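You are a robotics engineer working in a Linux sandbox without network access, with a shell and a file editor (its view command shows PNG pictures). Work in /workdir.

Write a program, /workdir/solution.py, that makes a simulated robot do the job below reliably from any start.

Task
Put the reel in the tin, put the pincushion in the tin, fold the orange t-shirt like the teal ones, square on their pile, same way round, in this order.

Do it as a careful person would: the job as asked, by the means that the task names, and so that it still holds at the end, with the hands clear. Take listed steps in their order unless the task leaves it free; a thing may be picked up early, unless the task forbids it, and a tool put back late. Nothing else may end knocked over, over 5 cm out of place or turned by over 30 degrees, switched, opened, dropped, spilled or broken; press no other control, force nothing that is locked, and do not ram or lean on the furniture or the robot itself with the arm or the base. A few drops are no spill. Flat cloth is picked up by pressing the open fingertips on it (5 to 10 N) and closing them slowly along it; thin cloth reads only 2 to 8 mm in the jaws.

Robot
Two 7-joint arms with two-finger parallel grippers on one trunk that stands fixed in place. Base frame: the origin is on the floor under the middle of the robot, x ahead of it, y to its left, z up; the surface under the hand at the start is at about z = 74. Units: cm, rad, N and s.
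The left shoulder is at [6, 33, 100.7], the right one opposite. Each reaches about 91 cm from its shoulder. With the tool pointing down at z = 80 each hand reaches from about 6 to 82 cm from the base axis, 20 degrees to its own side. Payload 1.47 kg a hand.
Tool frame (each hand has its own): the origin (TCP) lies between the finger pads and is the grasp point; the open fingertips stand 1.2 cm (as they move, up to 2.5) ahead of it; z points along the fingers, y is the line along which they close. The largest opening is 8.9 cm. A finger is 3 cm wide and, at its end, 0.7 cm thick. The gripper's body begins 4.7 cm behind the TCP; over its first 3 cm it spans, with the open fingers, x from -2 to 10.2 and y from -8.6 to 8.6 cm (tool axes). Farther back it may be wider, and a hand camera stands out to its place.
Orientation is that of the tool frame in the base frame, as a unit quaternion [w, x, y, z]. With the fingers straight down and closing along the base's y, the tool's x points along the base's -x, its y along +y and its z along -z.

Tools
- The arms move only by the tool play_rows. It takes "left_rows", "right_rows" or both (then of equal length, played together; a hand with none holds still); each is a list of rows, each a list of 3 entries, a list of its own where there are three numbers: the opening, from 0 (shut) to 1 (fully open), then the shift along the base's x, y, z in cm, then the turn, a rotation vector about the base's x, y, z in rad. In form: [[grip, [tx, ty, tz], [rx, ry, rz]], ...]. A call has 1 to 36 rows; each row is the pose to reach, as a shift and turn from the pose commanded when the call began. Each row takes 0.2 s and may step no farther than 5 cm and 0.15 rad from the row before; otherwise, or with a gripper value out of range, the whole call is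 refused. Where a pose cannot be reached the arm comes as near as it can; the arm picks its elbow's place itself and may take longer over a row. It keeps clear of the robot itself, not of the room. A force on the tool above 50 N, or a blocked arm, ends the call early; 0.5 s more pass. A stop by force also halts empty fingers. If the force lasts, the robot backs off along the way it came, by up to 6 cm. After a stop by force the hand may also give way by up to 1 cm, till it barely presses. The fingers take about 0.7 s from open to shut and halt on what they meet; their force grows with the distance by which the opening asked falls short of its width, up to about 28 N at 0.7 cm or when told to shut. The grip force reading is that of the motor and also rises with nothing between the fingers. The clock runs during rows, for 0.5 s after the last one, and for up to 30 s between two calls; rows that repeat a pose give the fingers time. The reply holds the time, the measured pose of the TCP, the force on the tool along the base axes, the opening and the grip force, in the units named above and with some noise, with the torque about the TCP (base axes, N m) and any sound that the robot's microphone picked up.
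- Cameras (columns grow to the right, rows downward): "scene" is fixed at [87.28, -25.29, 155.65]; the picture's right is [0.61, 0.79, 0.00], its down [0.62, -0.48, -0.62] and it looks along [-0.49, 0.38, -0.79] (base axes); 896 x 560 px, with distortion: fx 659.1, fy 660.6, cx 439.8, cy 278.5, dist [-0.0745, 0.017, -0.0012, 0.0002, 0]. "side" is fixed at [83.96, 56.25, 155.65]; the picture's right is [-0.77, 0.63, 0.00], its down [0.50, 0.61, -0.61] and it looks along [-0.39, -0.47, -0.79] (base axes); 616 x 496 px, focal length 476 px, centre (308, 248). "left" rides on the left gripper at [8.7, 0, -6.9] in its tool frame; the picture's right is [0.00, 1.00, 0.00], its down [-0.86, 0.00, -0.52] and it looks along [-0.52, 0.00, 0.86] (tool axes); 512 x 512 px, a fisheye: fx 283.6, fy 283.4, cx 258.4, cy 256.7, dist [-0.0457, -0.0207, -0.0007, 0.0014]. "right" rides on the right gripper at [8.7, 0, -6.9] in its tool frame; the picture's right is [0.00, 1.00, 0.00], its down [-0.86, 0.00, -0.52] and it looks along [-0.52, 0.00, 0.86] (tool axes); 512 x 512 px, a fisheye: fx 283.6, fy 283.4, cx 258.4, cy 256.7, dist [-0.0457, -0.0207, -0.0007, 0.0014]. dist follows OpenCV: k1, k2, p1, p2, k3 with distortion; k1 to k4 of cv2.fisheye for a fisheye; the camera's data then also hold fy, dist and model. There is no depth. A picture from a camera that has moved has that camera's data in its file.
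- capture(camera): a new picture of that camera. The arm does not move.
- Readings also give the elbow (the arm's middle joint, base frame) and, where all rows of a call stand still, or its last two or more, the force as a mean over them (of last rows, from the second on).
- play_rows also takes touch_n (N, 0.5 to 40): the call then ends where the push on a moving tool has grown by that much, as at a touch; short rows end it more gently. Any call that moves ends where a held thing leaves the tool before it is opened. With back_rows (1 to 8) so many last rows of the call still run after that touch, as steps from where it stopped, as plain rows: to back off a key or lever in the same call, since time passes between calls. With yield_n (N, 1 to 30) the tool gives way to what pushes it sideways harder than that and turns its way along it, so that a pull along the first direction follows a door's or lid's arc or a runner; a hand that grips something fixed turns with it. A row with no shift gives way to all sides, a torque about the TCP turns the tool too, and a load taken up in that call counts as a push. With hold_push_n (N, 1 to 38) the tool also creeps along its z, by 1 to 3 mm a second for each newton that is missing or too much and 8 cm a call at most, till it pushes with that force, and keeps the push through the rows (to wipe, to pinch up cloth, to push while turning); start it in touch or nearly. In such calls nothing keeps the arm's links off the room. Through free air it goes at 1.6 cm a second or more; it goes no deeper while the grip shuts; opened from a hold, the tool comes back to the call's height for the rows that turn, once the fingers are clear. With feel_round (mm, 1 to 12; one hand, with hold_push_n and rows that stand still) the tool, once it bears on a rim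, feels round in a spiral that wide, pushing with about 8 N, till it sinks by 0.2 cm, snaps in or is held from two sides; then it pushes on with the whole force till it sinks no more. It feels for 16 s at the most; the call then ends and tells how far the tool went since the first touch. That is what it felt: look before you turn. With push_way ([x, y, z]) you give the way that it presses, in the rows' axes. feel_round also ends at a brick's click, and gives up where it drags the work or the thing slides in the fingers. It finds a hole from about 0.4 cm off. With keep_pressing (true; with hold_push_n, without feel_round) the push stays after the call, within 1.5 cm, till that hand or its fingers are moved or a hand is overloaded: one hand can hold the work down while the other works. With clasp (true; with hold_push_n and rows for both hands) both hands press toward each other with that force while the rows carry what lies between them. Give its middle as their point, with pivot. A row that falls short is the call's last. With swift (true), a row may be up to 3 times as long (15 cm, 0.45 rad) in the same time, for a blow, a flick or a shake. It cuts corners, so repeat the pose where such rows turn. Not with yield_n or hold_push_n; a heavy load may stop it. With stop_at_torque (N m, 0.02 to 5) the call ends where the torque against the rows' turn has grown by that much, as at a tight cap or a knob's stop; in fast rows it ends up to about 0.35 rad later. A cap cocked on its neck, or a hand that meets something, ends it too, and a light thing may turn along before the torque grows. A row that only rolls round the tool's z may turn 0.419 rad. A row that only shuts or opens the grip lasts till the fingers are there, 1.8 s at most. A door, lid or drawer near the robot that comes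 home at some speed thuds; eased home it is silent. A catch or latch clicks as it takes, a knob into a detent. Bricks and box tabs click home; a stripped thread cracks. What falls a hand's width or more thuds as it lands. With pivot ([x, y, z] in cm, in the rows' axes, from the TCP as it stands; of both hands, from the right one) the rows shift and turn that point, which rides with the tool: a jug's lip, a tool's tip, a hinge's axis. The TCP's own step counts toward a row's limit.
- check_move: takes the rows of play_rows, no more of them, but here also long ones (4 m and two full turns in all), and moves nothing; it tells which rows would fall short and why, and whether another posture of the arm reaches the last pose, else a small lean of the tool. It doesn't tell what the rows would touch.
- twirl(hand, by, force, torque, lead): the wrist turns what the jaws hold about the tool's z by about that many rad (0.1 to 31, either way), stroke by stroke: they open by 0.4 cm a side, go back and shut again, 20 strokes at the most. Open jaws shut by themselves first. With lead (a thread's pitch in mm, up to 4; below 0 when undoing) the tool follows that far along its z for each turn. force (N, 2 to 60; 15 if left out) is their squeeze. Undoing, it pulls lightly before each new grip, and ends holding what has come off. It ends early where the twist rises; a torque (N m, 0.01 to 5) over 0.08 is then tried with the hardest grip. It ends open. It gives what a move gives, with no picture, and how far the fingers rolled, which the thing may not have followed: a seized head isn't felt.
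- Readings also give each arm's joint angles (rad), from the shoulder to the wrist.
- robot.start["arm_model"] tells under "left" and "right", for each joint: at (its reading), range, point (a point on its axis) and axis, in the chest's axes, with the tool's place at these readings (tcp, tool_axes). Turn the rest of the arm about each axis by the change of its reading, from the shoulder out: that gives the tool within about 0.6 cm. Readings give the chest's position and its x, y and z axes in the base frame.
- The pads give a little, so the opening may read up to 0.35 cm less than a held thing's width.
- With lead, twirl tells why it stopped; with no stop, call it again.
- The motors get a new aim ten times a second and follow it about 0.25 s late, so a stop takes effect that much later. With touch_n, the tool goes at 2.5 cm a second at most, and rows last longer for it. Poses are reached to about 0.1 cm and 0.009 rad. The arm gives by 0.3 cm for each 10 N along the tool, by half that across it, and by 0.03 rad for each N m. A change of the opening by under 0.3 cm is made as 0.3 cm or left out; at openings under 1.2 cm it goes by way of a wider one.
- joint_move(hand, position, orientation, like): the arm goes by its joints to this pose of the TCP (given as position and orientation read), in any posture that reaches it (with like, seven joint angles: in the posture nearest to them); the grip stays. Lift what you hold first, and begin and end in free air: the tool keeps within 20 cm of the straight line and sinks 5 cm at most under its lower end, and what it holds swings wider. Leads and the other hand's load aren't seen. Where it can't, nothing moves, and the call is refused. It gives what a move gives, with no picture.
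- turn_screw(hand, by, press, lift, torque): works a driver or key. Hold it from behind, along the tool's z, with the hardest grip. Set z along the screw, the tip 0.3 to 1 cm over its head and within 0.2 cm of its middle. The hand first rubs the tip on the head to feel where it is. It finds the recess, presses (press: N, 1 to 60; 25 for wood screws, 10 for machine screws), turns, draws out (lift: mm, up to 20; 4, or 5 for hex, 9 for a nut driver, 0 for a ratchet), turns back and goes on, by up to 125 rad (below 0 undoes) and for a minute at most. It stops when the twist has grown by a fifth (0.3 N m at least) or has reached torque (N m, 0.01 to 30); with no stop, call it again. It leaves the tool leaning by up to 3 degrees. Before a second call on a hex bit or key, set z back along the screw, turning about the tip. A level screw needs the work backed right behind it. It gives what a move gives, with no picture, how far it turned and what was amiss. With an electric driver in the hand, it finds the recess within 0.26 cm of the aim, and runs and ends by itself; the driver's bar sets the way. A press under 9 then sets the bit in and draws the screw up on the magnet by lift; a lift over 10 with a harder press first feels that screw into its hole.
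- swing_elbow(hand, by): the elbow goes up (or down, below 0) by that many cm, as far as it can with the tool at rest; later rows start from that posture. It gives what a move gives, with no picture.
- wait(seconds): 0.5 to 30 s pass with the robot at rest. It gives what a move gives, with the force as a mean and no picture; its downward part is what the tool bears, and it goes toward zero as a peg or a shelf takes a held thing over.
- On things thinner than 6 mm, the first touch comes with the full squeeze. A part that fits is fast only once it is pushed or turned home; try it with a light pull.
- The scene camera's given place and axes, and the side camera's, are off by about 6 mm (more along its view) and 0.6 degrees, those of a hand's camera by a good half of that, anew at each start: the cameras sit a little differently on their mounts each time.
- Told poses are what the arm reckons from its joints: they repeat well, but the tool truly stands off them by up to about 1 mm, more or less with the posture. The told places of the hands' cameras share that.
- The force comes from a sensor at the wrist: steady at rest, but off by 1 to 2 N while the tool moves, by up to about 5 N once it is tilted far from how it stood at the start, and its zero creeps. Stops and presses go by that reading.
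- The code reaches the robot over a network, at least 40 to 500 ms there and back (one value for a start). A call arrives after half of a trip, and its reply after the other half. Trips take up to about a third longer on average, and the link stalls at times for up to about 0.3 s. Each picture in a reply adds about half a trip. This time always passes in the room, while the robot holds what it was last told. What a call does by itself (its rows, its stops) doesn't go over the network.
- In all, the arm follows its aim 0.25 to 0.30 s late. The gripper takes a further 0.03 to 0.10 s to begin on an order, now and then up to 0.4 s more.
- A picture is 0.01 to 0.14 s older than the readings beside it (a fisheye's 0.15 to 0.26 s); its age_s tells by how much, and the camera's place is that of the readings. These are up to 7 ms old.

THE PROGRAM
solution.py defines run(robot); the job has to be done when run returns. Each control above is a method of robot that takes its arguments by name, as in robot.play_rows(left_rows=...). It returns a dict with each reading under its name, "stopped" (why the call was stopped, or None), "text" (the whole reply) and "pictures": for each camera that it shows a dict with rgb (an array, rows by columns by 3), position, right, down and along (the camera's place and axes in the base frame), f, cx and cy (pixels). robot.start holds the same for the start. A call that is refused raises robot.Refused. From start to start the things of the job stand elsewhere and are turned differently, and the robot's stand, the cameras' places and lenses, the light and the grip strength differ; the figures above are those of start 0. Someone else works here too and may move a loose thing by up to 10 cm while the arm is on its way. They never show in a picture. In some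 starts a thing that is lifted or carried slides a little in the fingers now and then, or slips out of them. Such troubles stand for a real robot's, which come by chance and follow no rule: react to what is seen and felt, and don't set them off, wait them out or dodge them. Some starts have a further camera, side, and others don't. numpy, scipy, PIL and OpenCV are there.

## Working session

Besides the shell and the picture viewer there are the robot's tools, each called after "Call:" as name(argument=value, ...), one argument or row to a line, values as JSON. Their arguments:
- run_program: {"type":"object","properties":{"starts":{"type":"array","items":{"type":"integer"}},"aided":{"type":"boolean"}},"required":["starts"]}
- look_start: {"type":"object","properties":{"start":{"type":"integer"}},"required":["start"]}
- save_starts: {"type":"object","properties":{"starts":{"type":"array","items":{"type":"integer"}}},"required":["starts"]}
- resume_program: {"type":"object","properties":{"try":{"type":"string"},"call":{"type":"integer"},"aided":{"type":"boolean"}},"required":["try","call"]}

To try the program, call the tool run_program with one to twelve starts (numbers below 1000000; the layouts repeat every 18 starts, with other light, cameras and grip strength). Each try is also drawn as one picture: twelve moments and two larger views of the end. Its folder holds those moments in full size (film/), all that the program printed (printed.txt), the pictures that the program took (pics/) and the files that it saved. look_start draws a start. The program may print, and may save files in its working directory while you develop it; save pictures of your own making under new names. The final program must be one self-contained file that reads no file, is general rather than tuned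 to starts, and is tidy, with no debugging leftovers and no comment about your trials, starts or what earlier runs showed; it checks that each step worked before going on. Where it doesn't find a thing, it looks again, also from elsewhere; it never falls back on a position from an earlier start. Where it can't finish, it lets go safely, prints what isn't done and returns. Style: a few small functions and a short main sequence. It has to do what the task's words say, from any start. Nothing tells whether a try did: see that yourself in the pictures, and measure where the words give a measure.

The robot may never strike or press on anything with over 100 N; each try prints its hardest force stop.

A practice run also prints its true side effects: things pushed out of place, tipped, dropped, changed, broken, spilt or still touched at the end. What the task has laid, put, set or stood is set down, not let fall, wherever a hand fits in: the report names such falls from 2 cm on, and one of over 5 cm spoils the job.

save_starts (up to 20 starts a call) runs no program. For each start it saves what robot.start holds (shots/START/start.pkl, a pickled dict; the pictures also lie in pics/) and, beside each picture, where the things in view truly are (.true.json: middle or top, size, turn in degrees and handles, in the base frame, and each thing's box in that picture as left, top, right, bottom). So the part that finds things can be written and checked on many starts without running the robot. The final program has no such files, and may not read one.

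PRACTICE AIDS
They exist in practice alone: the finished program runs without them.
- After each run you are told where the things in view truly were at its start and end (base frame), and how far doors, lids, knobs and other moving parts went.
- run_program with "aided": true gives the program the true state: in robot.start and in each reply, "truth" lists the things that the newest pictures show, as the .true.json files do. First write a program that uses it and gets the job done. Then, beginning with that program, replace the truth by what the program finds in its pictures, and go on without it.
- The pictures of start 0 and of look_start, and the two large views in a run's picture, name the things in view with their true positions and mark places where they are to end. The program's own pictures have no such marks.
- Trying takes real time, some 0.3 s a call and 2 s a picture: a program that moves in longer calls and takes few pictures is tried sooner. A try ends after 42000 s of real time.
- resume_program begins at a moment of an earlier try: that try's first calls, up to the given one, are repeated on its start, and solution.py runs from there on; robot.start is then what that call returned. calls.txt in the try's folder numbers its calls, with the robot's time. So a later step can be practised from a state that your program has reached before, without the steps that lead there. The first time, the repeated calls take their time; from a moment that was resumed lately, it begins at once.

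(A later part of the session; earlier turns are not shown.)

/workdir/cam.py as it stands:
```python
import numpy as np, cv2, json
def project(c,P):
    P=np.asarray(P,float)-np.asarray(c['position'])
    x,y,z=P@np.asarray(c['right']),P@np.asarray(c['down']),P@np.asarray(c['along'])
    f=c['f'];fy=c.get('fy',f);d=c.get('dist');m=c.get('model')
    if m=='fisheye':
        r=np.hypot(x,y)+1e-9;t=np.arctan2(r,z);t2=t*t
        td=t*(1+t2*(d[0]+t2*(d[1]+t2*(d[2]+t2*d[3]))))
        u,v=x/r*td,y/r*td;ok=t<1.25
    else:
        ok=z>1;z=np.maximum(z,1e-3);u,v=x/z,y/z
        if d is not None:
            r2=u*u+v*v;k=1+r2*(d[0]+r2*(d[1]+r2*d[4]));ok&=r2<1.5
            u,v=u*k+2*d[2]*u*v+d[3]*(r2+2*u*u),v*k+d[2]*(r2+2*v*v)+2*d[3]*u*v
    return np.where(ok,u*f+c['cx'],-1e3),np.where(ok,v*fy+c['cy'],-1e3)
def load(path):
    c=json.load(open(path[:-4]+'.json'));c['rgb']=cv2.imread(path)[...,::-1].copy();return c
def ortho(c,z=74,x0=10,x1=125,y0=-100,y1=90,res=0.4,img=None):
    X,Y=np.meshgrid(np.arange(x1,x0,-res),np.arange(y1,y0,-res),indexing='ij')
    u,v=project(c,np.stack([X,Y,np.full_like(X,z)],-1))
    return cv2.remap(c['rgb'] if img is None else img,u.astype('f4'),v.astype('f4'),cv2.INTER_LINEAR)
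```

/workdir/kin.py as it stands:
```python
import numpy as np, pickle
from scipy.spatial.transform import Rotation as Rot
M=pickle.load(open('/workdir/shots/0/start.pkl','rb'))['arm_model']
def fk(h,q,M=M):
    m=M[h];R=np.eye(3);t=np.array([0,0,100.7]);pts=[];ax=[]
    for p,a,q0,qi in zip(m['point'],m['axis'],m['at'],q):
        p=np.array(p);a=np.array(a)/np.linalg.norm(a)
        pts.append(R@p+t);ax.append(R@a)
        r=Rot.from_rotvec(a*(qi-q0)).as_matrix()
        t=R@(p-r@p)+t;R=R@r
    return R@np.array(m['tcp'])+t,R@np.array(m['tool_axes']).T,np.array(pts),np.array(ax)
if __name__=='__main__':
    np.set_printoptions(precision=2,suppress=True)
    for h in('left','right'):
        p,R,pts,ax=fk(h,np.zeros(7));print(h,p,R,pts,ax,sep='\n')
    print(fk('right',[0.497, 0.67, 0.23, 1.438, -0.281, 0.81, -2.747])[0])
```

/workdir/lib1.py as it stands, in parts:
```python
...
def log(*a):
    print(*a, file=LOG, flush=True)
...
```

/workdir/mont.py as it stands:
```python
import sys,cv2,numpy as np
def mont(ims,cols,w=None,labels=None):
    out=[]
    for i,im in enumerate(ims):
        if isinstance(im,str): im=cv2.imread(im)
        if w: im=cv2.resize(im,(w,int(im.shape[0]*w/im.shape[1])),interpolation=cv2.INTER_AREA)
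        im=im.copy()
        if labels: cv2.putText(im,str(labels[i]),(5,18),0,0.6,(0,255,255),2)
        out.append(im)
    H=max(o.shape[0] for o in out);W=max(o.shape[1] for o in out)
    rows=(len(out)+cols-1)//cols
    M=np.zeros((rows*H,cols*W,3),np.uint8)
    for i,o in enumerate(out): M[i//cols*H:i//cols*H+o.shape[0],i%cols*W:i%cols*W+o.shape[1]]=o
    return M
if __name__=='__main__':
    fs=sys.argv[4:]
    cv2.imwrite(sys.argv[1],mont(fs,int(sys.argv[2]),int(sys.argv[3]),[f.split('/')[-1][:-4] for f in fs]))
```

View /workdir/view/a.png

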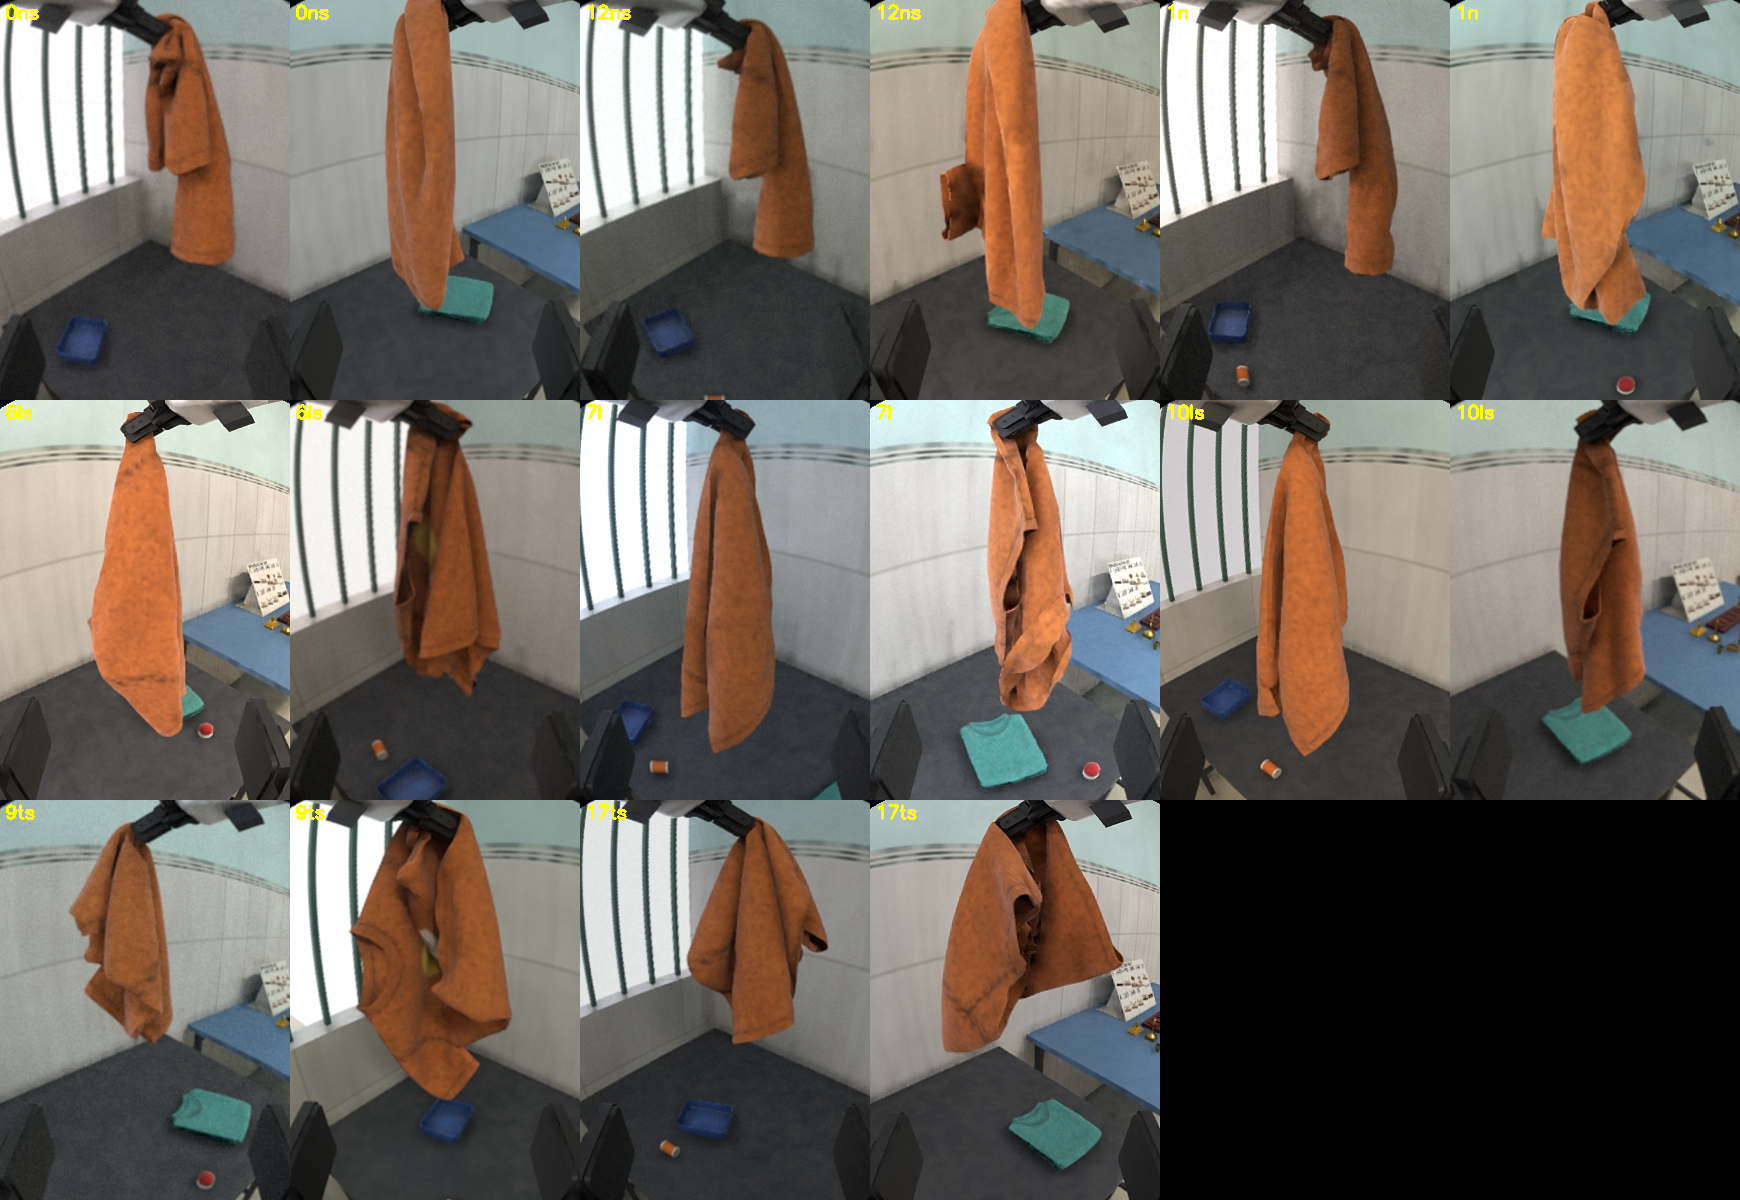

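```bash
cd /workdir
python3 - <<'E'
import re,glob,numpy as np
from kin import fk
for s in (9,6,17):
  print(s)
  tag=''
  for l in open(f'runs/005_start{s}/log.txt'):
    if l.startswith('#'): tag=l.split()[1]
    if l.startswith('     l:') and tag in('lift','pre','grab','swap','spread'):
        q=eval(l.split('q=')[1]);p,R,pts,_=fk('left',q);print(tag,q,'elbow',pts[3].round(0),'wrist',pts[4].round(0))
E
python3 - <<'E'
import pickle,json,numpy as np,cv2,glob
from cam import *
np.set_printoptions(precision=2,suppress=True)
R={}
for i in range(18):
    P=pickle.load(open(f'shots/{i}/start.pkl','rb'))['pictures']
    for cn in('left','right','scene','side'):
        c=P[cn];im=cv2.blur(c['rgb'].astype('f4'),(3,3))
        for t in json.load(open(f'shots/{i}/pics/000_{cn}.true.json'))['things']:
            if 'box' not in t: continue
            p=np.array(t['centre']);p[2]=t.get('foot_top_z',[0,80])[1] if t['name']!='tin' else 74.4
            u,v=project(c,p)
            if 3<u<im.shape[1]-3 and 3<v<im.shape[0]-3:
                col=im[int(v),int(u)]
                if col.max()-col.min()>15:R.setdefault(t['name'],[]).append(cv2.cvtColor(col[None,None]/255,cv2.COLOR_RGB2HSV)[0,0])
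for n,v in R.items():
    v=np.array(v);v[:,0]=(v[:,0]+30)%360-30;print(n,len(v));print(np.percentile(v,[0,5,50,95,100],axis=0).T)
E
```

```text
9
lift [0.78, -0.85, 0.03, 2.78, 0.3, -0.33, -0.25] elbow [ -7.  46. 124.] wrist [ 17.  21. 119.]
pre [0.99, -0.06, -0.28, 2.44, 0.01, -0.72, -0.02] elbow [  9.  31. 130.] wrist [ 31.  12. 111.]
grab [0.92, 0.33, -0.26, 1.95, -0.08, -0.61, 0.14] elbow [ 16.  22. 127.] wrist [ 41.   4. 111.]
swap [1.88, -0.34, -1.08, 1.25, -0.63, 1.02, 0.3] elbow [ 13.  39. 129.] wrist [ 36.  24. 151.]
pre [1.87, -0.33, -1.08, 1.25, -0.61, 1.01, 0.3] elbow [ 13.  38. 129.] wrist [ 36.  23. 151.]
grab [1.87, -0.33, -1.08, 1.25, -0.61, 1.01, 0.3] elbow [ 13.  38. 129.] wrist [ 36.  23. 151.]
spread [1.32, -0.63, -0.87, 2.18, -1.16, 0.5, 0.82] elbow [  6.  48. 126.] wrist [ 37.  30. 128.]
6
lift [0.79, -0.85, 0.02, 2.77, 0.29, -0.32, -0.26] elbow [ -7.  46. 124.] wrist [ 17.  21. 120.]
pre [0.98, 0.26, -0.24, 2.68, -0.0, -1.28, 0.06] elbow [ 14.  23. 128.] wrist [26. 15. 96.]
grab [0.92, 0.5, -0.22, 2.22, -0.03, -1.05, 0.12] elbow [ 18.  19. 124.] wrist [36.  7. 96.]
swap [-0.06, -0.11, 0.39, 1.28, 0.09, 0.92, -0.04] elbow [  8.  31. 130.] wrist [ 35.  21. 151.]
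pre [-0.04, -0.11, 0.37, 1.27, 0.09, 0.92, -0.04] elbow [  8.  31. 130.] wrist [ 34.  21. 151.]
grab [-0.04, -0.11, 0.37, 1.27, 0.09, 0.92, -0.04] elbow [  8.  31. 130.] wrist [ 34.  21. 151.]
spread [0.0, -0.39, 0.27, 2.28, 0.35, 0.21, -0.27] elbow [ -0.  32. 130.] wrist [ 33.  23. 126.]
17
lift [0.2, -0.1, 0.16, 1.28, 0.03, 0.92, -0.01] elbow [  8.  32. 130.] wrist [ 35.  21. 151.]
pre [0.19, -0.1, 0.17, 1.28, 0.03, 0.92, -0.01] elbow [  8.  32. 130.] wrist [ 35.  21. 151.]
grab [0.19, -0.1, 0.17, 1.28, 0.03, 0.92, -0.01] elbow [  8.  32. 130.] wrist [ 35.  21. 151.]
swap [0.83, -0.85, 0.04, 2.76, 0.42, -0.33, -0.37] elbow [ -7.  47. 124.] wrist [ 16.  20. 120.]
pre [1.07, 0.04, -0.54, 2.38, -0.04, -0.76, 0.04] elbow [ 11.  29. 130.] wrist [ 36.  15. 109.]
grab [0.9, 0.45, -0.47, 1.85, -0.16, -0.62, 0.31] elbow [ 18.  21. 125.] wrist [ 48.  10. 110.]
spread [0.02, -0.34, 0.34, 2.22, 0.37, 0.2, -0.28] elbow [  1.  31. 130.] wrist [ 34.  20. 126.]
reel 67
[[16.31 20.83 23.54 25.67 26.79]
 [ 0.21  0.45  0.74  0.82  0.84]
 [ 0.27  0.42  0.79  0.98  1.  ]]
pincushion 64
[[-7.12 -2.13  0.78  3.25  8.06]
 [ 0.23  0.34  0.66  0.72  0.75]
 [ 0.44  0.49  0.62  0.76  0.85]]
orange t-shirt 63
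[[19.78 21.19 22.72 24.17 24.29]
 [ 0.56  0.56  0.65  0.7   0.72]
 [ 0.52  0.57  0.71  0.84  0.88]]
tin 55
[[220.   221.   223.1  225.53 227.14]
 [  0.31   0.35   0.51   0.59   0.62]
 [  0.24   0.41   0.57   0.68   0.74]]
folded teal t-shirt 70
[[163.45 163.83 173.42 179.56 181.04]
 [  0.32   0.35   0.42   0.47   0.48]
 [  0.36   0.38   0.54   0.68   0.72]]
```

```bash
cd /workdir
mkdir -p src; cat > src/a_motion.py <<'E'
"""Put the reel and the pincushion in the tin, then fold the orange t-shirt onto the teal pile.

Lengths are in cm in the base frame; tilts and rolls are in degrees.
"""
import cv2
import numpy as np
from scipy import ndimage
from scipy.spatial.transform import Rotation as Rot

HANDS = ('left', 'right')
OTHER = {'left': 'right', 'right': 'left'}
SIDE = {'left': 1, 'right': -1}
SHOULDER = {h: np.array([6., 33. * SIDE[h], 100.7]) for h in HANDS}
UP = np.array([0., 0., 1.])
TABLE = 74.          # height of the table top
OPEN = 8.88          # widest opening of the jaws
TIPS = 2.4           # how far nearly shut fingertips stand ahead of the TCP
REACH = 63.          # farthest that the wrist is taken from the shoulder


class Failed(Exception):
    """A step didn't work."""


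# ---------------------------------------------------------------- geometry

def unit(v):
    v = np.asarray(v, float)
    return v / (np.linalg.norm(v) + 1e-12)


def at(p, z):
    return np.array([p[0], p[1], z], float)


def level(v):
    return unit(at(v, 0))


def across(v):
    """The level direction a quarter turn to the left of v."""
    return level([-v[1], v[0]])


def gap(a, b):
    return float(np.hypot(a[0] - b[0], a[1] - b[1]))


def outward(hand, p):
    return level(at(p, 0) - SHOULDER[hand])


def nearest_hand(*points):
    return min(HANDS, key=lambda h: max(gap(p, SHOULDER[h]) for p in points))


def wrist_axes(hand, p, z):
    """Tool axes for the direction z with the last joint in mid range: camera outside or on top."""
    x = unit(np.cross(z, across(outward(hand, p - 24.7 * z))))
    return np.stack([x, np.cross(z, x), z], 1)


def wrist(hand, p, z):
    """The wrist's place as seen from the shoulder."""
    return p - 24.7 * z - 7.6 * wrist_axes(hand, p, z)[:, 0] - SHOULDER[hand]


def lean(way, tilt):
    return np.sin(np.radians(tilt)) * level(way) - np.cos(np.radians(tilt)) * UP


def least_tilt(hand, p, way=None, least=0):
    """The smallest lean toward way (outward by default) with which the hand reaches p, or None."""
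    way = outward(hand, p) if way is None else way
    for tilt in range(int(least), 91, 2):
        if np.linalg.norm(wrist(hand, p, lean(way, tilt))) < REACH:
            return tilt
    return None


def rolled(hand, p, z, roll):
    return Rot.from_matrix(wrist_axes(hand, p, z)) * Rot.from_rotvec([0, 0, np.radians(roll)])


def roll_of(hand, p, turn):
    axes = turn.as_matrix()
    x = wrist_axes(hand, p, axes[:, 2]).T @ axes[:, 0]
    return np.degrees(np.arctan2(x[1], x[0]))


def facing(hand, p, tilt=0, roll=0, way=None):
    """Tool orientation at p that leans toward way by tilt, or by more if the reach needs it."""
    way = outward(hand, p) if way is None else way
    needed = least_tilt(hand, p, way, tilt)
    return rolled(hand, p, lean(way, max(tilt, 70) if needed is None else needed), roll)


def upright(hand, p, closing, tilt=0):
    """Orientation with both fingertips level, closing along the given line, leaning only for reach."""
    way = across(closing)
    way = way if way @ outward(hand, p) >= 0 else -way
    needed = least_tilt(hand, p, way, tilt)
    if needed is None:
        return None
    z, y = lean(way, needed), -across(way)
    return Rot.from_matrix(np.stack([np.cross(y, z), y, z], 1))


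def elbow_up(hand, p, tilt):
    """Joint angles for p with the elbow on top and the tool leaning outward."""
    way = outward(hand, p)
    w = wrist(hand, p, lean(way, tilt))
    upper, fore = 29.77, 35.13
    bend = np.arccos(np.clip((w @ w - upper ** 2 - fore ** 2) / (2 * upper * fore), -1, 1))
    q2 = np.arctan2(w @ way, w[2]) - np.arctan2(fore * np.sin(bend), upper + fore * np.cos(bend)) - .177
    q4 = bend + .4
    return [-SIDE[hand] * np.arctan2(way[1], way[0]), q2, 0., q4, 0., np.pi - np.radians(tilt) - q2 - q4, 0.]


def between(hand, a, b, t):
    """The pose at the share t of the way from a to b, never rolling through the wrist's stop."""
    p = a[0] + (b[0] - a[0]) * t
    za, zb = a[1].apply(UP), b[1].apply(UP)
    ra, rb = roll_of(hand, a[0], a[1]), roll_of(hand, b[0], b[1])
    return p, rolled(hand, p, unit(za + (zb - za) * t), ra + (rb - ra) * t), a[2] + (b[2] - a[2]) * t


# ---------------------------------------------------------------- the robot

class Rig:
    """Moves the hands through waypoints (place, orientation, opening in cm); None keeps a value."""

    def __init__(self, robot):
        self.robot = robot
        self.state = dict(robot.start)
        self.jaws = {h: 0. if robot.start[h + '_finger_force'] > 8 else self.opening(h) for h in HANDS}

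    def call(self, tool, **arguments):
        reply = getattr(self.robot, tool)(**arguments)
        self.state.update(reply)
        return reply

    def place(self, hand):
        return np.array(self.state[hand + '_position'], float)

    def turn(self, hand):
        return Rot.from_quat(np.roll(self.state[hand + '_orientation'], -1))

    def opening(self, hand):
        return self.state[hand + '_opening']

    def force(self, hand):
        return np.array(self.state[hand + '_contact_force'], float)

    def picture(self, camera):
        picture = dict(self.call('capture', camera=camera)['pictures'][camera])
        picture['jaws'] = self.opening(camera) if camera in HANDS else None
        return picture

    def unwind(self, hand, p, tilt):
        """Go by the joints to p, with the elbow up and the wrist in mid range."""
        turn = rolled(hand, p, lean(outward(hand, p), tilt), 0)
        self.call('joint_move', hand=hand, position=p.tolist(), orientation=np.roll(turn.as_quat(), 1).tolist(),
                  like=[float(q) for q in elbow_up(hand, p, tilt)])

    def raise_elbow(self, hand):
        """Bring the elbow back on top if it has drifted to a side."""
        way = level(wrist(hand, self.place(hand), self.turn(hand).apply(UP)))
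        if abs((np.array(self.state[hand + '_elbow']) - SHOULDER[hand]) @ across(way)) > 8:
            self.call('swing_elbow', hand=hand, by=10)

    def _rows(self, ways, step, turn):
        now = {h: (self.place(h), self.turn(h), self.jaws[h]) for h in ways}
        poses = {h: [now[h]] for h in ways}
        for k in range(max(map(len, ways.values()))):
            aims, count = {}, 1
            for hand, way in ways.items():
                point = way[k] if k < len(way) else (None, None, None)
                aims[hand] = tuple(old if new is None else new for old, new in zip(now[hand], point))
                count = max(count, *point[3:], int(np.ceil(np.linalg.norm(aims[hand][0] - now[hand][0]) / step)))
            for _ in range(8):
                legs = {h: [now[h]] + [between(h, now[h], aims[h], (i + 1) / count) for i in range(count)] for h in ways}
                widest = max((b[1] * a[1].inv()).magnitude() for leg in legs.values() for a, b in zip(leg, leg[1:]))
                if widest <= turn:
                    break
                count = max(count + 1, int(count * widest / turn))
            for hand in ways:
                poses[hand] += legs[hand][1:]
            now = aims
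        return poses

    def move(self, ways, step=4.8, **options):
        """Play the waypoints of one or both hands; a fourth entry is a leg's least number of rows.

        Returns True if the hands got there without a stop.
        """
        ways = {h: way if isinstance(way, list) else [way] for h, way in ways.items()}
        poses = self._rows(ways, step, .43 if options.get('swift') else .143)
        for first in range(0, max(map(len, poses.values())) - 1, 36):
            rows = {}
            for hand, path in poses.items():
                p0, turn0, _ = path[first]
                part = path[first + 1:first + 37]
                rows[hand + '_rows'] = [[float(np.clip(jaws / OPEN, 0, 1)), (p - p0).tolist(),
                                         (turn * turn0.inv()).as_rotvec().tolist()] for p, turn, jaws in part]
                self.jaws[hand] = part[-1][2]
            if self.call('play_rows', **rows, **options)['stopped']:
                return False
        return all(np.linalg.norm(self.place(h) - poses[h][-1][0]) < 1.5 for h in ways)

    def travel(self, hand, p, turn, jaws=None):
        """Waypoints that take a hand to p over everything on the table."""
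        here, safe = self.place(hand), TABLE + 15
        way = [(at(here, safe), None, None)] if here[2] < safe - 2 and gap(here, p) > 4 else []
        if p[2] < safe - 2 and gap(here, p) > 4:
            way.append((at(p, safe), turn, jaws))
        return way + [(p, turn, jaws)]

    def rest(self, hand):
        """Waypoints that take a hand out of the other's way."""
        p = np.array([42., 31. if hand == 'left' else -48., 106.])
        return self.travel(hand, p, facing(hand, p), OPEN)

    def reach(self, hand, p, turn, jaws=None):
        """Take a hand to p while the other one, which is empty, makes room."""
        ways = {hand: self.travel(hand, p, turn, jaws)}
        other = OTHER[hand]
        if gap(self.place(other), self.rest(other)[-1][0]) > 5:
            ways[other] = self.rest(other)
        arrived = self.move(ways)
        for h in ways:
            self.raise_elbow(h)
        return arrived

E
cat > src/b_vision.py <<'E'

# ---------------------------------------------------------------- seeing

HUES = {'orange': (12, 34, .4), 'red': (-15, 11, .42), 'blue': (205, 245, .33), 'teal': (150, 192, .25),
        'yellow': (36, 70, .25)}     # from, to, least saturation


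def project(picture, points):
    """Pixel columns and rows of points, and whether the camera has a free view of them."""
    axes = np.array([picture['right'], picture['down'], picture['along']], 'f4')
    x, y, z = np.moveaxis((points - np.array(picture['position'])).astype('f4') @ axes.T, -1, 0)
    k = picture.get('dist', np.zeros(5))
    if picture.get('model') == 'fisheye':
        r = np.hypot(x, y) + 1e-6
        angle = np.arctan2(r, z)
        scale = angle * np.polyval([*k[3::-1], 1], angle ** 2) / r
        u, v = x * scale, y * scale
        between_fingers = (np.abs(u) < .29) & (v < .5) & ((picture.get('jaws') or 0) > 8.5)
        free = (angle < 1.) & ((v < .06) | between_fingers)
    else:
        u, v = x / np.maximum(z, 1), y / np.maximum(z, 1)
        r2 = np.minimum(u * u + v * v, 2)
        scale = np.polyval([k[4], k[1], k[0], 1], r2)
        u, v, free = u * scale, v * scale, (z > 1) & (r2 < 1.2)
    u, v = u * picture['f'] + picture['cx'], v * picture.get('fy', picture['f']) + picture['cy']
    height, width = picture['rgb'].shape[:2]
    return u.astype('f4'), v.astype('f4'), free & (u > 1) & (v > 1) & (u < width - 2) & (v < height - 2)


class Map:
    """Pictures redrawn to scale on a plane; each spot comes from the nearest camera that sees it."""

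    def __init__(self, pictures, middle, half, cell, rows=(1, 0, 0), columns=(0, 1, 0)):
        self.cell, self.axes = cell, np.array([rows, columns], float)
        self.origin = middle - half * self.axes.sum(0)
        size = int(2 * half / cell) + 1
        self.points = self.spot(np.moveaxis(np.indices((size, size)), 0, -1))
        self.rgb = np.zeros((size, size, 3), 'u1')
        nearest = np.full((size, size), np.inf)
        for picture in pictures:
            u, v, free = project(picture, self.points)
            distance = np.linalg.norm(self.points - picture['position'], axis=-1)
            better = free & (distance < nearest)
            self.rgb[better] = cv2.remap(picture['rgb'], u, v, cv2.INTER_LINEAR)[better]
            nearest[better] = distance[better]
        self.seen = np.isfinite(nearest)
        hsv = cv2.cvtColor(cv2.blur(self.rgb.astype('f4') / 255, (2, 2)), cv2.COLOR_RGB2HSV)
        self.hue, self.saturation, self.value = (hsv[..., 0] + 30) % 360 - 30, hsv[..., 1], hsv[..., 2]

    def spot(self, index):
        return self.origin + np.asarray(index) @ self.axes * self.cell

    def sample(self, image, points):
        index = (points - self.origin) @ self.axes.T / self.cell
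        return ndimage.map_coordinates(image.astype('f4'), np.moveaxis(index, -1, 0), order=1)

    def colour(self, name):
        low, high, strength = HUES[name]
        return (self.hue > low) & (self.hue < high) & (self.saturation > strength) & (self.value > .1) & self.seen

    def morph(self, mask, operation, width):
        size = int(width / self.cell) | 1
        disc = cv2.getStructuringElement(cv2.MORPH_ELLIPSE, (size, size))
        return cv2.morphologyEx(mask.astype('u1'), operation, disc) > 0

    def area(self, mask):
        return mask.sum() * self.cell ** 2

    def blobs(self, mask, least, most=np.inf):
        """The filled patches of a mask with an area in the given range, largest first."""
        labels, _ = ndimage.label(ndimage.binary_fill_holes(mask))
        areas = np.bincount(labels.ravel()) * self.cell ** 2
        return [labels == i for i in np.argsort(-areas) if i and least < areas[i] < most]

    def whole(self, mask):
        """Whether a patch lies entirely within what was seen."""
        rim = ndimage.binary_dilation(mask, iterations=2)
        return self.seen[rim].all() and not (rim[[0, -1]].any() or rim[:, [0, -1]].any())

    def box(self, mask):
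        """Middle, long direction, length and width of the smallest rectangle round a patch."""
        middle, (a, b), angle = cv2.minAreaRect(np.argwhere(mask).astype('f4'))
        angle = np.radians(angle if a >= b else angle + 90)
        return Thing(self.spot(middle), np.array([np.cos(angle), np.sin(angle)]) @ self.axes,
                     (max(a, b) + .5) * self.cell, (min(a, b) + .5) * self.cell)


class Thing:
    """A rectangle on the table."""

    def __init__(self, middle, way, length, width):
        self.middle, self.way, self.length, self.width = middle, way, length, width

    def distance(self, points):
        """How far points lie outside the rectangle (below 0: inside)."""
        offset = points - self.middle
        along = np.abs(offset @ self.way) - self.length / 2
        side = np.abs(offset @ across(self.way)) - self.width / 2
        return np.hypot(np.maximum(along, 0), np.maximum(side, 0)) + np.minimum(np.maximum(along, side), 0)


class Table:
    """The table's near edge: the longest straight step from bright floor to dark top."""

    def __init__(self, pictures):
        view = Map(pictures, np.array([55., -15., TABLE]), 85, .5)
        shade = cv2.GaussianBlur(np.log(view.value + .03), (0, 0), 1.5)
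        slope = np.stack(np.gradient(shade), -1)
        strong = ndimage.binary_erosion(view.seen, iterations=6) & (np.linalg.norm(slope, axis=-1) > .02)
        points, darker = view.points[strong][:, :2], -slope[strong] / np.linalg.norm(slope[strong], axis=1)[:, None]
        best = 0
        for angle in np.radians(np.arange(-65, 65.1, .5)):
            way = np.array([np.cos(angle), np.sin(angle)])
            votes, depths = np.histogram(points[darker @ way > .97] @ way, np.arange(28, 70, .5))
            votes = ndimage.gaussian_filter1d(votes.astype(float), 2)
            if votes.max() > best:
                best, self.inward, self.near = votes.max(), at(way, 0), depths[votes.argmax()] + .25
        if not best:
            raise Failed("the table's edge was not found")
        self.left = across(self.inward)

    def depth(self, points):
        return points @ self.inward - self.near

    def spot(self, sideways, depth, height=0.):
        return self.left * sideways + self.inward * (self.near + depth) + UP * (TABLE + height)

    def covers(self, points):
        return (self.depth(points) > -2) & (self.depth(points) < 66)


def see_small(view, on_table, colour):
    """The reel (orange, with pale ends) or the pincushion (red, on a pale base)."""
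    coloured = view.colour(colour) & on_table
    if colour == 'red':
        found = view.blobs(view.morph(coloured, cv2.MORPH_OPEN, 1.2), 5, 30)
    else:
        pale = (view.saturation < .3) & (view.value > 1.45 * np.median(view.value[on_table & view.seen])) & on_table
        shirt = view.morph(view.morph(coloured, cv2.MORPH_CLOSE, .6), cv2.MORPH_OPEN, 5)
        coloured &= ~view.morph(shirt, cv2.MORPH_DILATE, 1)
        pale &= view.morph(coloured, cv2.MORPH_DILATE, 2)
        found = view.blobs(view.morph(view.morph(coloured | pale, cv2.MORPH_CLOSE, .6), cv2.MORPH_OPEN, 1.6), 5, 30)
        found = [b for b in found if view.area(b & pale) > .5 and view.area(b & coloured) > 2]
        found.sort(key=lambda b: -view.area(b & pale))
    return next((view.box(b) for b in found if view.whole(b)), None)


def see_tin(view, on_table):
    mask = view.morph(view.colour('blue') & on_table, cv2.MORPH_CLOSE, 1.5)
    found = view.blobs(view.morph(mask, cv2.MORPH_OPEN, .8), 90, 280)
    return next((view.box(b) for b in found if view.whole(b)), None)


def see_pile(view, on_table):
    """The teal pile, with its direction toward the collar."""
    found = view.blobs(view.morph(view.colour('teal') & on_table, cv2.MORPH_OPEN, 2), 250, 800)
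    if not found or not view.whole(found[0]):
        return None
    pile = view.box(found[0])
    shade = np.log(view.value + .03)
    marks = np.abs(ndimage.gaussian_filter(shade, .3 / view.cell) - ndimage.gaussian_filter(shade, 1. / view.cell))
    ends = [Thing(pile.middle + sign * 5.5 * pile.way, pile.way, 6, 11).distance(view.points) < 0 for sign in (1, -1)]
    if marks[ends[1]].mean() > marks[ends[0]].mean():
        pile.way = -pile.way
    return pile


def see_shirt(view, on_table):
    """The patch that the orange shirt covers, or None."""
    mask = view.morph(view.colour('orange') & on_table, cv2.MORPH_CLOSE, .8)
    found = view.blobs(view.morph(mask, cv2.MORPH_OPEN, .8), 120)
    return found[0] if found else None


def see_heap(view, on_table):
    mask = see_shirt(view, on_table)
    return view.box(mask) if mask is not None and view.whole(mask) else None


SEEN_AT = {'reel': 1.6, 'pincushion': 2.2, 'tin': 3.2, 'pile': 4., 'shirt': 1.}    # height of each outline


def see(name, pictures, table, near=None):
    """Find a thing in the pictures: near a given place, or anywhere on the table."""
    z = TABLE + SEEN_AT[name]
    if near is None:
        view = Map(pictures, np.array([60., -15., z]), 85, .35)
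    else:
        view = Map(pictures, at(near, z), 34 if name in ('pile', 'shirt') else 22, .15)
    on_table = table.covers(view.points)
    if name in ('reel', 'pincushion'):
        return see_small(view, on_table, 'orange' if name == 'reel' else 'red')
    return {'tin': see_tin, 'pile': see_pile, 'shirt': see_heap}[name](view, on_table)

E
cat > tv.py <<'E'
import glob,json,pickle,time
for f in ('src/a_motion.py','src/b_vision.py'): exec(open(f).read())
from cam import load
def truth(i):
    T={}
    for f in glob.glob(f'shots/{i}/pics/*.true.json'):
        for t in json.load(open(f))['things']:
            if t['name'].startswith('folded') and t['centre'][2]<76: continue
            T[{'folded teal t-shirt':'pile','orange t-shirt':'shirt'}.get(t['name'],t['name'])]=t
    return T
if __name__=='__main__':
  for i in range(18):
    T=truth(i)
    fs=glob.glob(f'runs/005_start{i}/pics/00[45]_*.png')
    if fs: P=[load(f) for f in fs]
    else:
        D=pickle.load(open(f'shots/{i}/start.pkl','rb'))['pictures'];P=[D['left'],D['right']]
    for p in P:p['jaws']=8.88
    t0=time.time();tb=Table(P);s=f'{i} {len(fs)} edge {np.degrees(np.arctan2(tb.inward[1],tb.inward[0])):.1f} {tb.near:.1f} |'
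    for n in SEEN_AT:
        t=see(n,P,tb)
        if t is None: s+=f' {n} NONE |';continue
        if n not in T: s+=f' {n} {t.middle[:2].round(0)}|';continue
        s+=f" {n} {gap(t.middle,T[n]['centre']):.1f} {t.length:.1f}x{t.width:.1f}"
        if n in('reel','tin','pile'): s+=' a%.0f'%((np.degrees(np.arctan2(t.way[1],t.way[0]))-T[n]['yaw'])%(360 if n=='pile' else 180))
        s+=' |'
    print(s,round(time.time()-t0,1))
E
python3 tv.py
```

```text
0 2 edge -0.5 42.8 | reel NONE | pincushion 0.4 4.0x3.7 | tin 0.6 14.8x11.5 a90 | pile [ 78. -37.]| shirt 1.8 26.4x19.1 | 0.3
1 2 edge 0.0 43.2 | reel NONE | pincushion 0.6 3.7x3.7 | tin 0.7 15.3x11.8 a93 | pile [ 77. -34.]| shirt 1.4 27.4x19.0 | 0.3
2 0 edge -42.0 46.8 | reel NONE | pincushion 0.4 4.7x4.0 | tin NONE | pile 1.3 21.8x18.5 a88 | shirt NONE | 0.3
3 0 edge 1.0 41.8 | reel NONE | pincushion 0.7 3.6x3.6 | tin NONE | pile 1.6 22.3x18.1 a89 | shirt NONE | 0.3
4 0 edge -43.5 51.8 | reel 0.6 4.7x4.4 a169 | pincushion 0.2 3.7x3.7 | tin NONE | pile NONE | shirt NONE | 0.3
5 2 edge 0.5 47.2 | reel 0.4 4.4x3.3 a99 | pincushion 0.9 3.7x3.7 | tin [70. 34.]| pile [ 80. -22.]| shirt 1.7 26.8x18.7 | 0.3
6 2 edge -0.5 43.2 | reel NONE | pincushion 0.9 3.7x3.7 | tin 1.0 13.8x11.4 a92 | pile [ 78. -36.]| shirt 1.3 24.7x21.0 | 0.3
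7 2 edge 0.0 43.2 | reel 0.8 4.6x3.1 a92 | pincushion 0.3 3.7x3.3 | tin NONE | pile 0.4 22.2x20.0 a89 | shirt 1.3 26.8x18.6 | 0.3
8 0 edge 1.0 46.8 | reel 0.4 4.2x3.8 a95 | pincushion 0.7 4.0x3.7 | tin NONE | pile NONE | shirt NONE | 0.3
9 2 edge 11.5 41.2 | reel 0.6 4.1x3.5 a93 | pincushion 0.7 3.7x3.7 | tin [77. 25.]| pile 0.5 22.0x18.4 a91 | shirt 1.1 26.2x19.5 | 0.3
10 2 edge 0.0 47.8 | reel 0.1 4.7x3.0 a81 | pincushion 0.7 3.9x3.6 | tin 0.8 14.8x12.5 a91 | pile 1.0 21.7x18.9 a89 | shirt 1.7 26.4x19.0 | 0.3
11 0 edge -42.0 46.2 | reel NONE | pincushion 0.5 3.6x3.4 | tin NONE | pile 1.6 22.0x18.4 a89 | shirt 1.6 25.3x20.4 | 0.3
12 2 edge 0.5 42.8 | reel NONE | pincushion 0.3 3.7x3.7 | tin 0.2 14.2x11.0 a91 | pile [ 75. -31.]| shirt 1.5 27.6x18.9 | 0.3
13 0 edge 0.5 41.8 | reel 1.5 4.2x3.5 a93 | pincushion 0.9 4.0x3.7 | tin NONE | pile NONE | shirt NONE | 0.3
14 2 edge 0.0 42.8 | reel NONE | pincushion 0.5 3.6x3.6 | tin 0.4 14.6x11.9 a90 | pile 0.6 21.8x21.0 a89 | shirt 0.4 26.9x20.5 | 0.3
15 2 edge 1.5 47.8 | reel 0.4 4.3x3.3 a89 | pincushion 1.2 3.7x3.7 | tin [76. 36.]| pile 0.8 22.6x18.6 a92 | shirt 1.2 26.3x19.9 | 0.3
16 2 edge -7.5 69.2 | reel NONE | pincushion NONE | tin NONE | pile [ 77. -38.]| shirt 4.3 21.6x18.4 | 0.3
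17 2 edge 1.5 42.8 | reel 0.1 4.6x3.5 a93 | pincushion 1.0 4.0x3.7 | tin 0.1 14.7x12.4 a91 | pile 0.5 22.2x18.4 a89 | shirt 1.7 25.1x20.5 | 0.3
```

```bash
cd /workdir; cat > t.py <<'E'
from tv import *
from mont import mont
ims=[]
for i in (0,9,16,6,12,14):
    P=[load(f) for f in glob.glob(f'runs/005_start{i}/pics/00[45]_*.png')]
    for p in P:p['jaws']=8.88
    v=Map(P,np.array([55.,0,74]),70,.25);ims.append(v.rgb[::-1,::-1,::-1][40:-130])
cv2.imwrite('view/a.png',mont(ims,3))
E
python3 t.py
```

```text
(no output)
```

View /workdir/view/a.png

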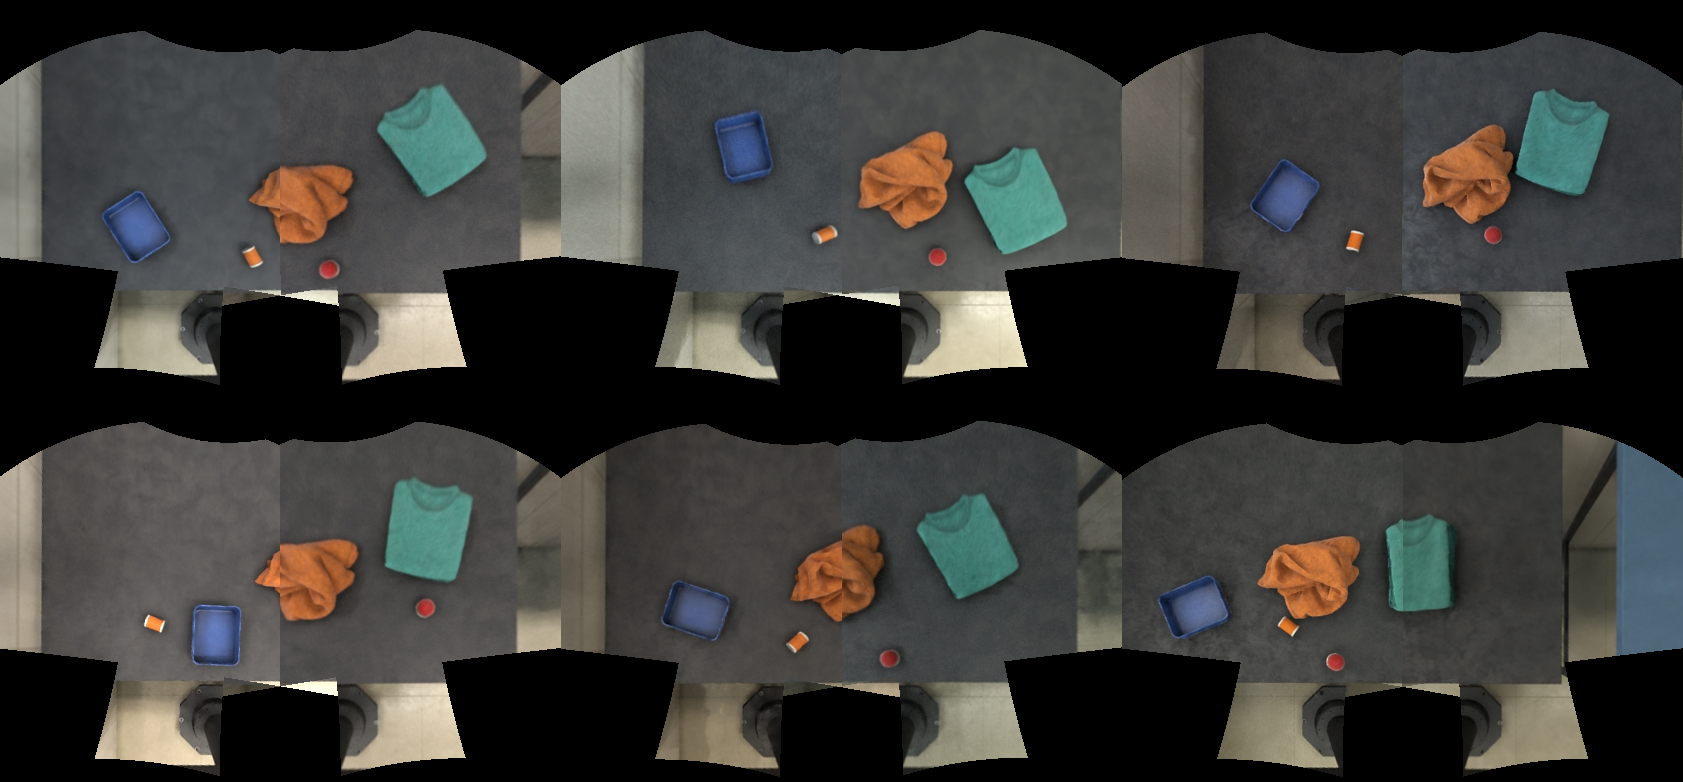

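```bash
cd /workdir; python3 - <<'E'
s=open('src/b_vision.py').read()
a=s.index('class Map:');b=s.index("        hsv = cv2.cvtColor")
s=s[:a]+'''class Map:
    """A picture redrawn to scale on a square of a plane, level unless other axes are given."""

    def __init__(self, picture, middle, half, cell, rows=(1, 0, 0), columns=(0, 1, 0)):
        self.cell, self.axes = cell, np.array([rows, columns], float)
        self.origin = middle - half * self.axes.sum(0)
        size = int(2 * half / cell) + 1
        self.points = self.spot(np.moveaxis(np.indices((size, size)), 0, -1))
        u, v, self.seen = project(picture, self.points)
        self.rgb = cv2.remap(picture['rgb'], u, v, cv2.INTER_LINEAR)
'''+s[b:]
a=s.index("        view = Map(pictures, np.array([55., -15., TABLE])");b=s.index("        best = 0")
s=s[:a]+'''        points, darker = [], []
        for picture in pictures:
            view = Map(picture, np.array([50., -15., TABLE]), 80, .5)
            slope = np.stack(np.gradient(cv2.GaussianBlur(np.log(view.value + .03), (0, 0), 1.5)), -1)
            steep = np.linalg.norm(slope, axis=-1)
            strong = ndimage.binary_erosion(view.seen, iterations=5) & (steep > .035) & ~view.morph(
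                view.saturation > .4, cv2.MORPH_DILATE, 4)
            points.append(view.points[strong][:, :2])
            darker.append(-slope[strong] / steep[strong][:, None])
        points, darker = np.concatenate(points), np.concatenate(darker)
'''+s[b:]
s=s.replace("""        pale = (view.saturation < .3) & (view.value > 1.45 * np.median(view.value[on_table & view.seen])) & on_table
""","""        least = view.rgb.min(-1)
        pale = (least > 1.35 * np.median(least[on_table & view.seen])) & on_table
""")
s=s.replace("view.area(b & pale) > .5","view.area(b & pale) > .35")
a=s.index('def see(name')
s=s[:a]+'''def see(name, picture, table, near=None):
    """Find a thing in a picture, near a given place or anywhere on the table; None if it isn't there."""
    z = TABLE + SEEN_AT[name]
    if near is None:
        view = Map(picture, at(picture['position'], z), 55, .25)
    else:
        view = Map(picture, at(near, z), 34 if name in ('pile', 'shirt') else 22, .15)
    on_table = table.covers(view.points) & view.seen
    if not on_table.any():
        return None
    if name in ('reel', 'pincushion'):
        return see_small(view, on_table, 'orange' if name == 'reel' else 'red')
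    return {'tin': see_tin, 'pile': see_pile, 'shirt': see_heap}[name](view, on_table)

'''
open('src/b_vision.py','w').write(s)
s=open('tv.py').read()
s=s.replace("""    if fs: P=[load(f) for f in fs]
    else:
        D=pickle.load(open(f'shots/{i}/start.pkl','rb'))['pictures'];P=[D['left'],D['right']]
""","""    D=pickle.load(open(f'shots/{i}/start.pkl','rb'))['pictures'];P=[load(f) for f in fs]+[D['left'],D['right']]
""").replace("t=see(n,P,tb)","t=next(filter(None,(see(n,p,tb) for p in P)),None)")
open('tv.py','w').write(s)
E
python3 tv.py
```

```text
0 2 edge 0.5 41.8 | reel 1.0 5.3x4.5 a87 | pincushion 0.4 3.9x3.6 | tin 0.5 14.7x11.5 a90 | pile [ 78. -37.]| shirt 1.6 26.1x19.1 | 0.2
1 2 edge 0.5 41.8 | reel 0.4 4.9x3.4 a89 | pincushion 0.5 3.9x3.6 | tin 0.5 15.3x11.7 a90 | pile [ 77. -34.]| shirt 1.3 27.0x18.9 | 0.3
2 0 edge -42.0 47.2 | reel NONE | pincushion 0.3 4.5x4.4 | tin NONE | pile 1.3 21.7x18.5 a89 | shirt NONE | 0.2
3 0 edge 1.0 41.8 | reel 0.5 5.5x3.5 a90 | pincushion 2.2 3.9x3.9 | tin NONE | pile 1.7 22.1x18.1 a89 | shirt NONE | 0.2
4 0 edge -43.5 51.8 | reel 0.5 5.3x4.9 a85 | pincushion 0.2 3.8x3.7 | tin NONE | pile NONE | shirt NONE | 0.2
5 2 edge 0.0 46.8 | reel 0.4 5.4x3.1 a99 | pincushion 0.8 3.8x3.7 | tin [70. 34.]| pile [ 80. -22.]| shirt 0.7 24.7x21.7 | 0.2
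6 2 edge 0.5 42.2 | reel 0.7 4.8x3.4 a84 | pincushion 0.7 3.9x3.9 | tin 0.2 14.4x13.9 a92 | pile [ 78. -36.]| shirt 1.8 26.1x19.5 | 0.2
7 2 edge 0.5 42.2 | reel 0.7 4.7x3.3 a92 | pincushion 0.3 3.7x3.5 | tin NONE | pile 0.5 22.2x19.9 a90 | shirt 1.4 27.0x19.0 | 0.3
8 0 edge 1.0 46.8 | reel 0.6 5.4x3.7 a92 | pincushion 0.4 4.4x3.9 | tin NONE | pile NONE | shirt NONE | 0.2
9 2 edge 0.0 42.2 | reel 1.0 5.5x3.7 a93 | pincushion 0.6 3.9x3.6 | tin [77. 25.]| pile 0.4 22.2x18.4 a92 | shirt 1.1 26.3x19.4 | 0.2
10 2 edge 0.0 47.8 | reel 2.5 5.9x3.4 a81 | pincushion 0.8 4.4x3.9 | tin 0.9 14.8x12.5 a91 | pile 1.0 21.7x18.8 a90 | shirt 1.7 26.4x19.0 | 0.2
11 0 edge -42.0 46.2 | reel NONE | pincushion 0.4 3.6x3.6 | tin NONE | pile 1.5 22.0x18.3 a90 | shirt NONE | 0.3
12 2 edge 0.0 42.2 | reel 0.4 5.3x4.0 a93 | pincushion 0.4 3.7x3.7 | tin 0.3 14.3x11.0 a91 | pile [ 75. -31.]| shirt 0.9 25.4x19.4 | 0.2
13 0 edge 0.5 41.8 | reel 1.2 5.1x3.6 a89 | pincushion 0.9 4.1x3.6 | tin NONE | pile NONE | shirt NONE | 0.2
14 2 edge 0.0 42.2 | reel 0.1 4.7x3.4 a88 | pincushion 0.3 4.4x3.6 | tin 0.5 14.6x11.8 a90 | pile 0.8 21.9x19.9 a86 | shirt 1.6 26.2x19.0 | 0.2
15 2 edge 0.0 46.8 | reel 2.0 5.7x4.0 a86 | pincushion 1.0 3.9x3.8 | tin [76. 36.]| pile 0.7 22.5x18.5 a91 | shirt 1.0 27.1x19.8 | 0.2
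16 2 edge 0.0 42.2 | reel 0.4 5.1x4.6 a92 | pincushion 0.4 3.6x3.6 | tin 0.2 14.6x11.6 a90 | pile [ 77. -38.]| shirt 1.1 26.2x19.2 | 0.2
17 2 edge 0.5 42.2 | reel 0.1 4.9x3.4 a90 | pincushion 0.7 4.1x3.8 | tin 0.1 14.7x12.4 a91 | pile 0.3 22.0x18.5 a91 | shirt 0.8 26.0x19.8 | 0.2
```

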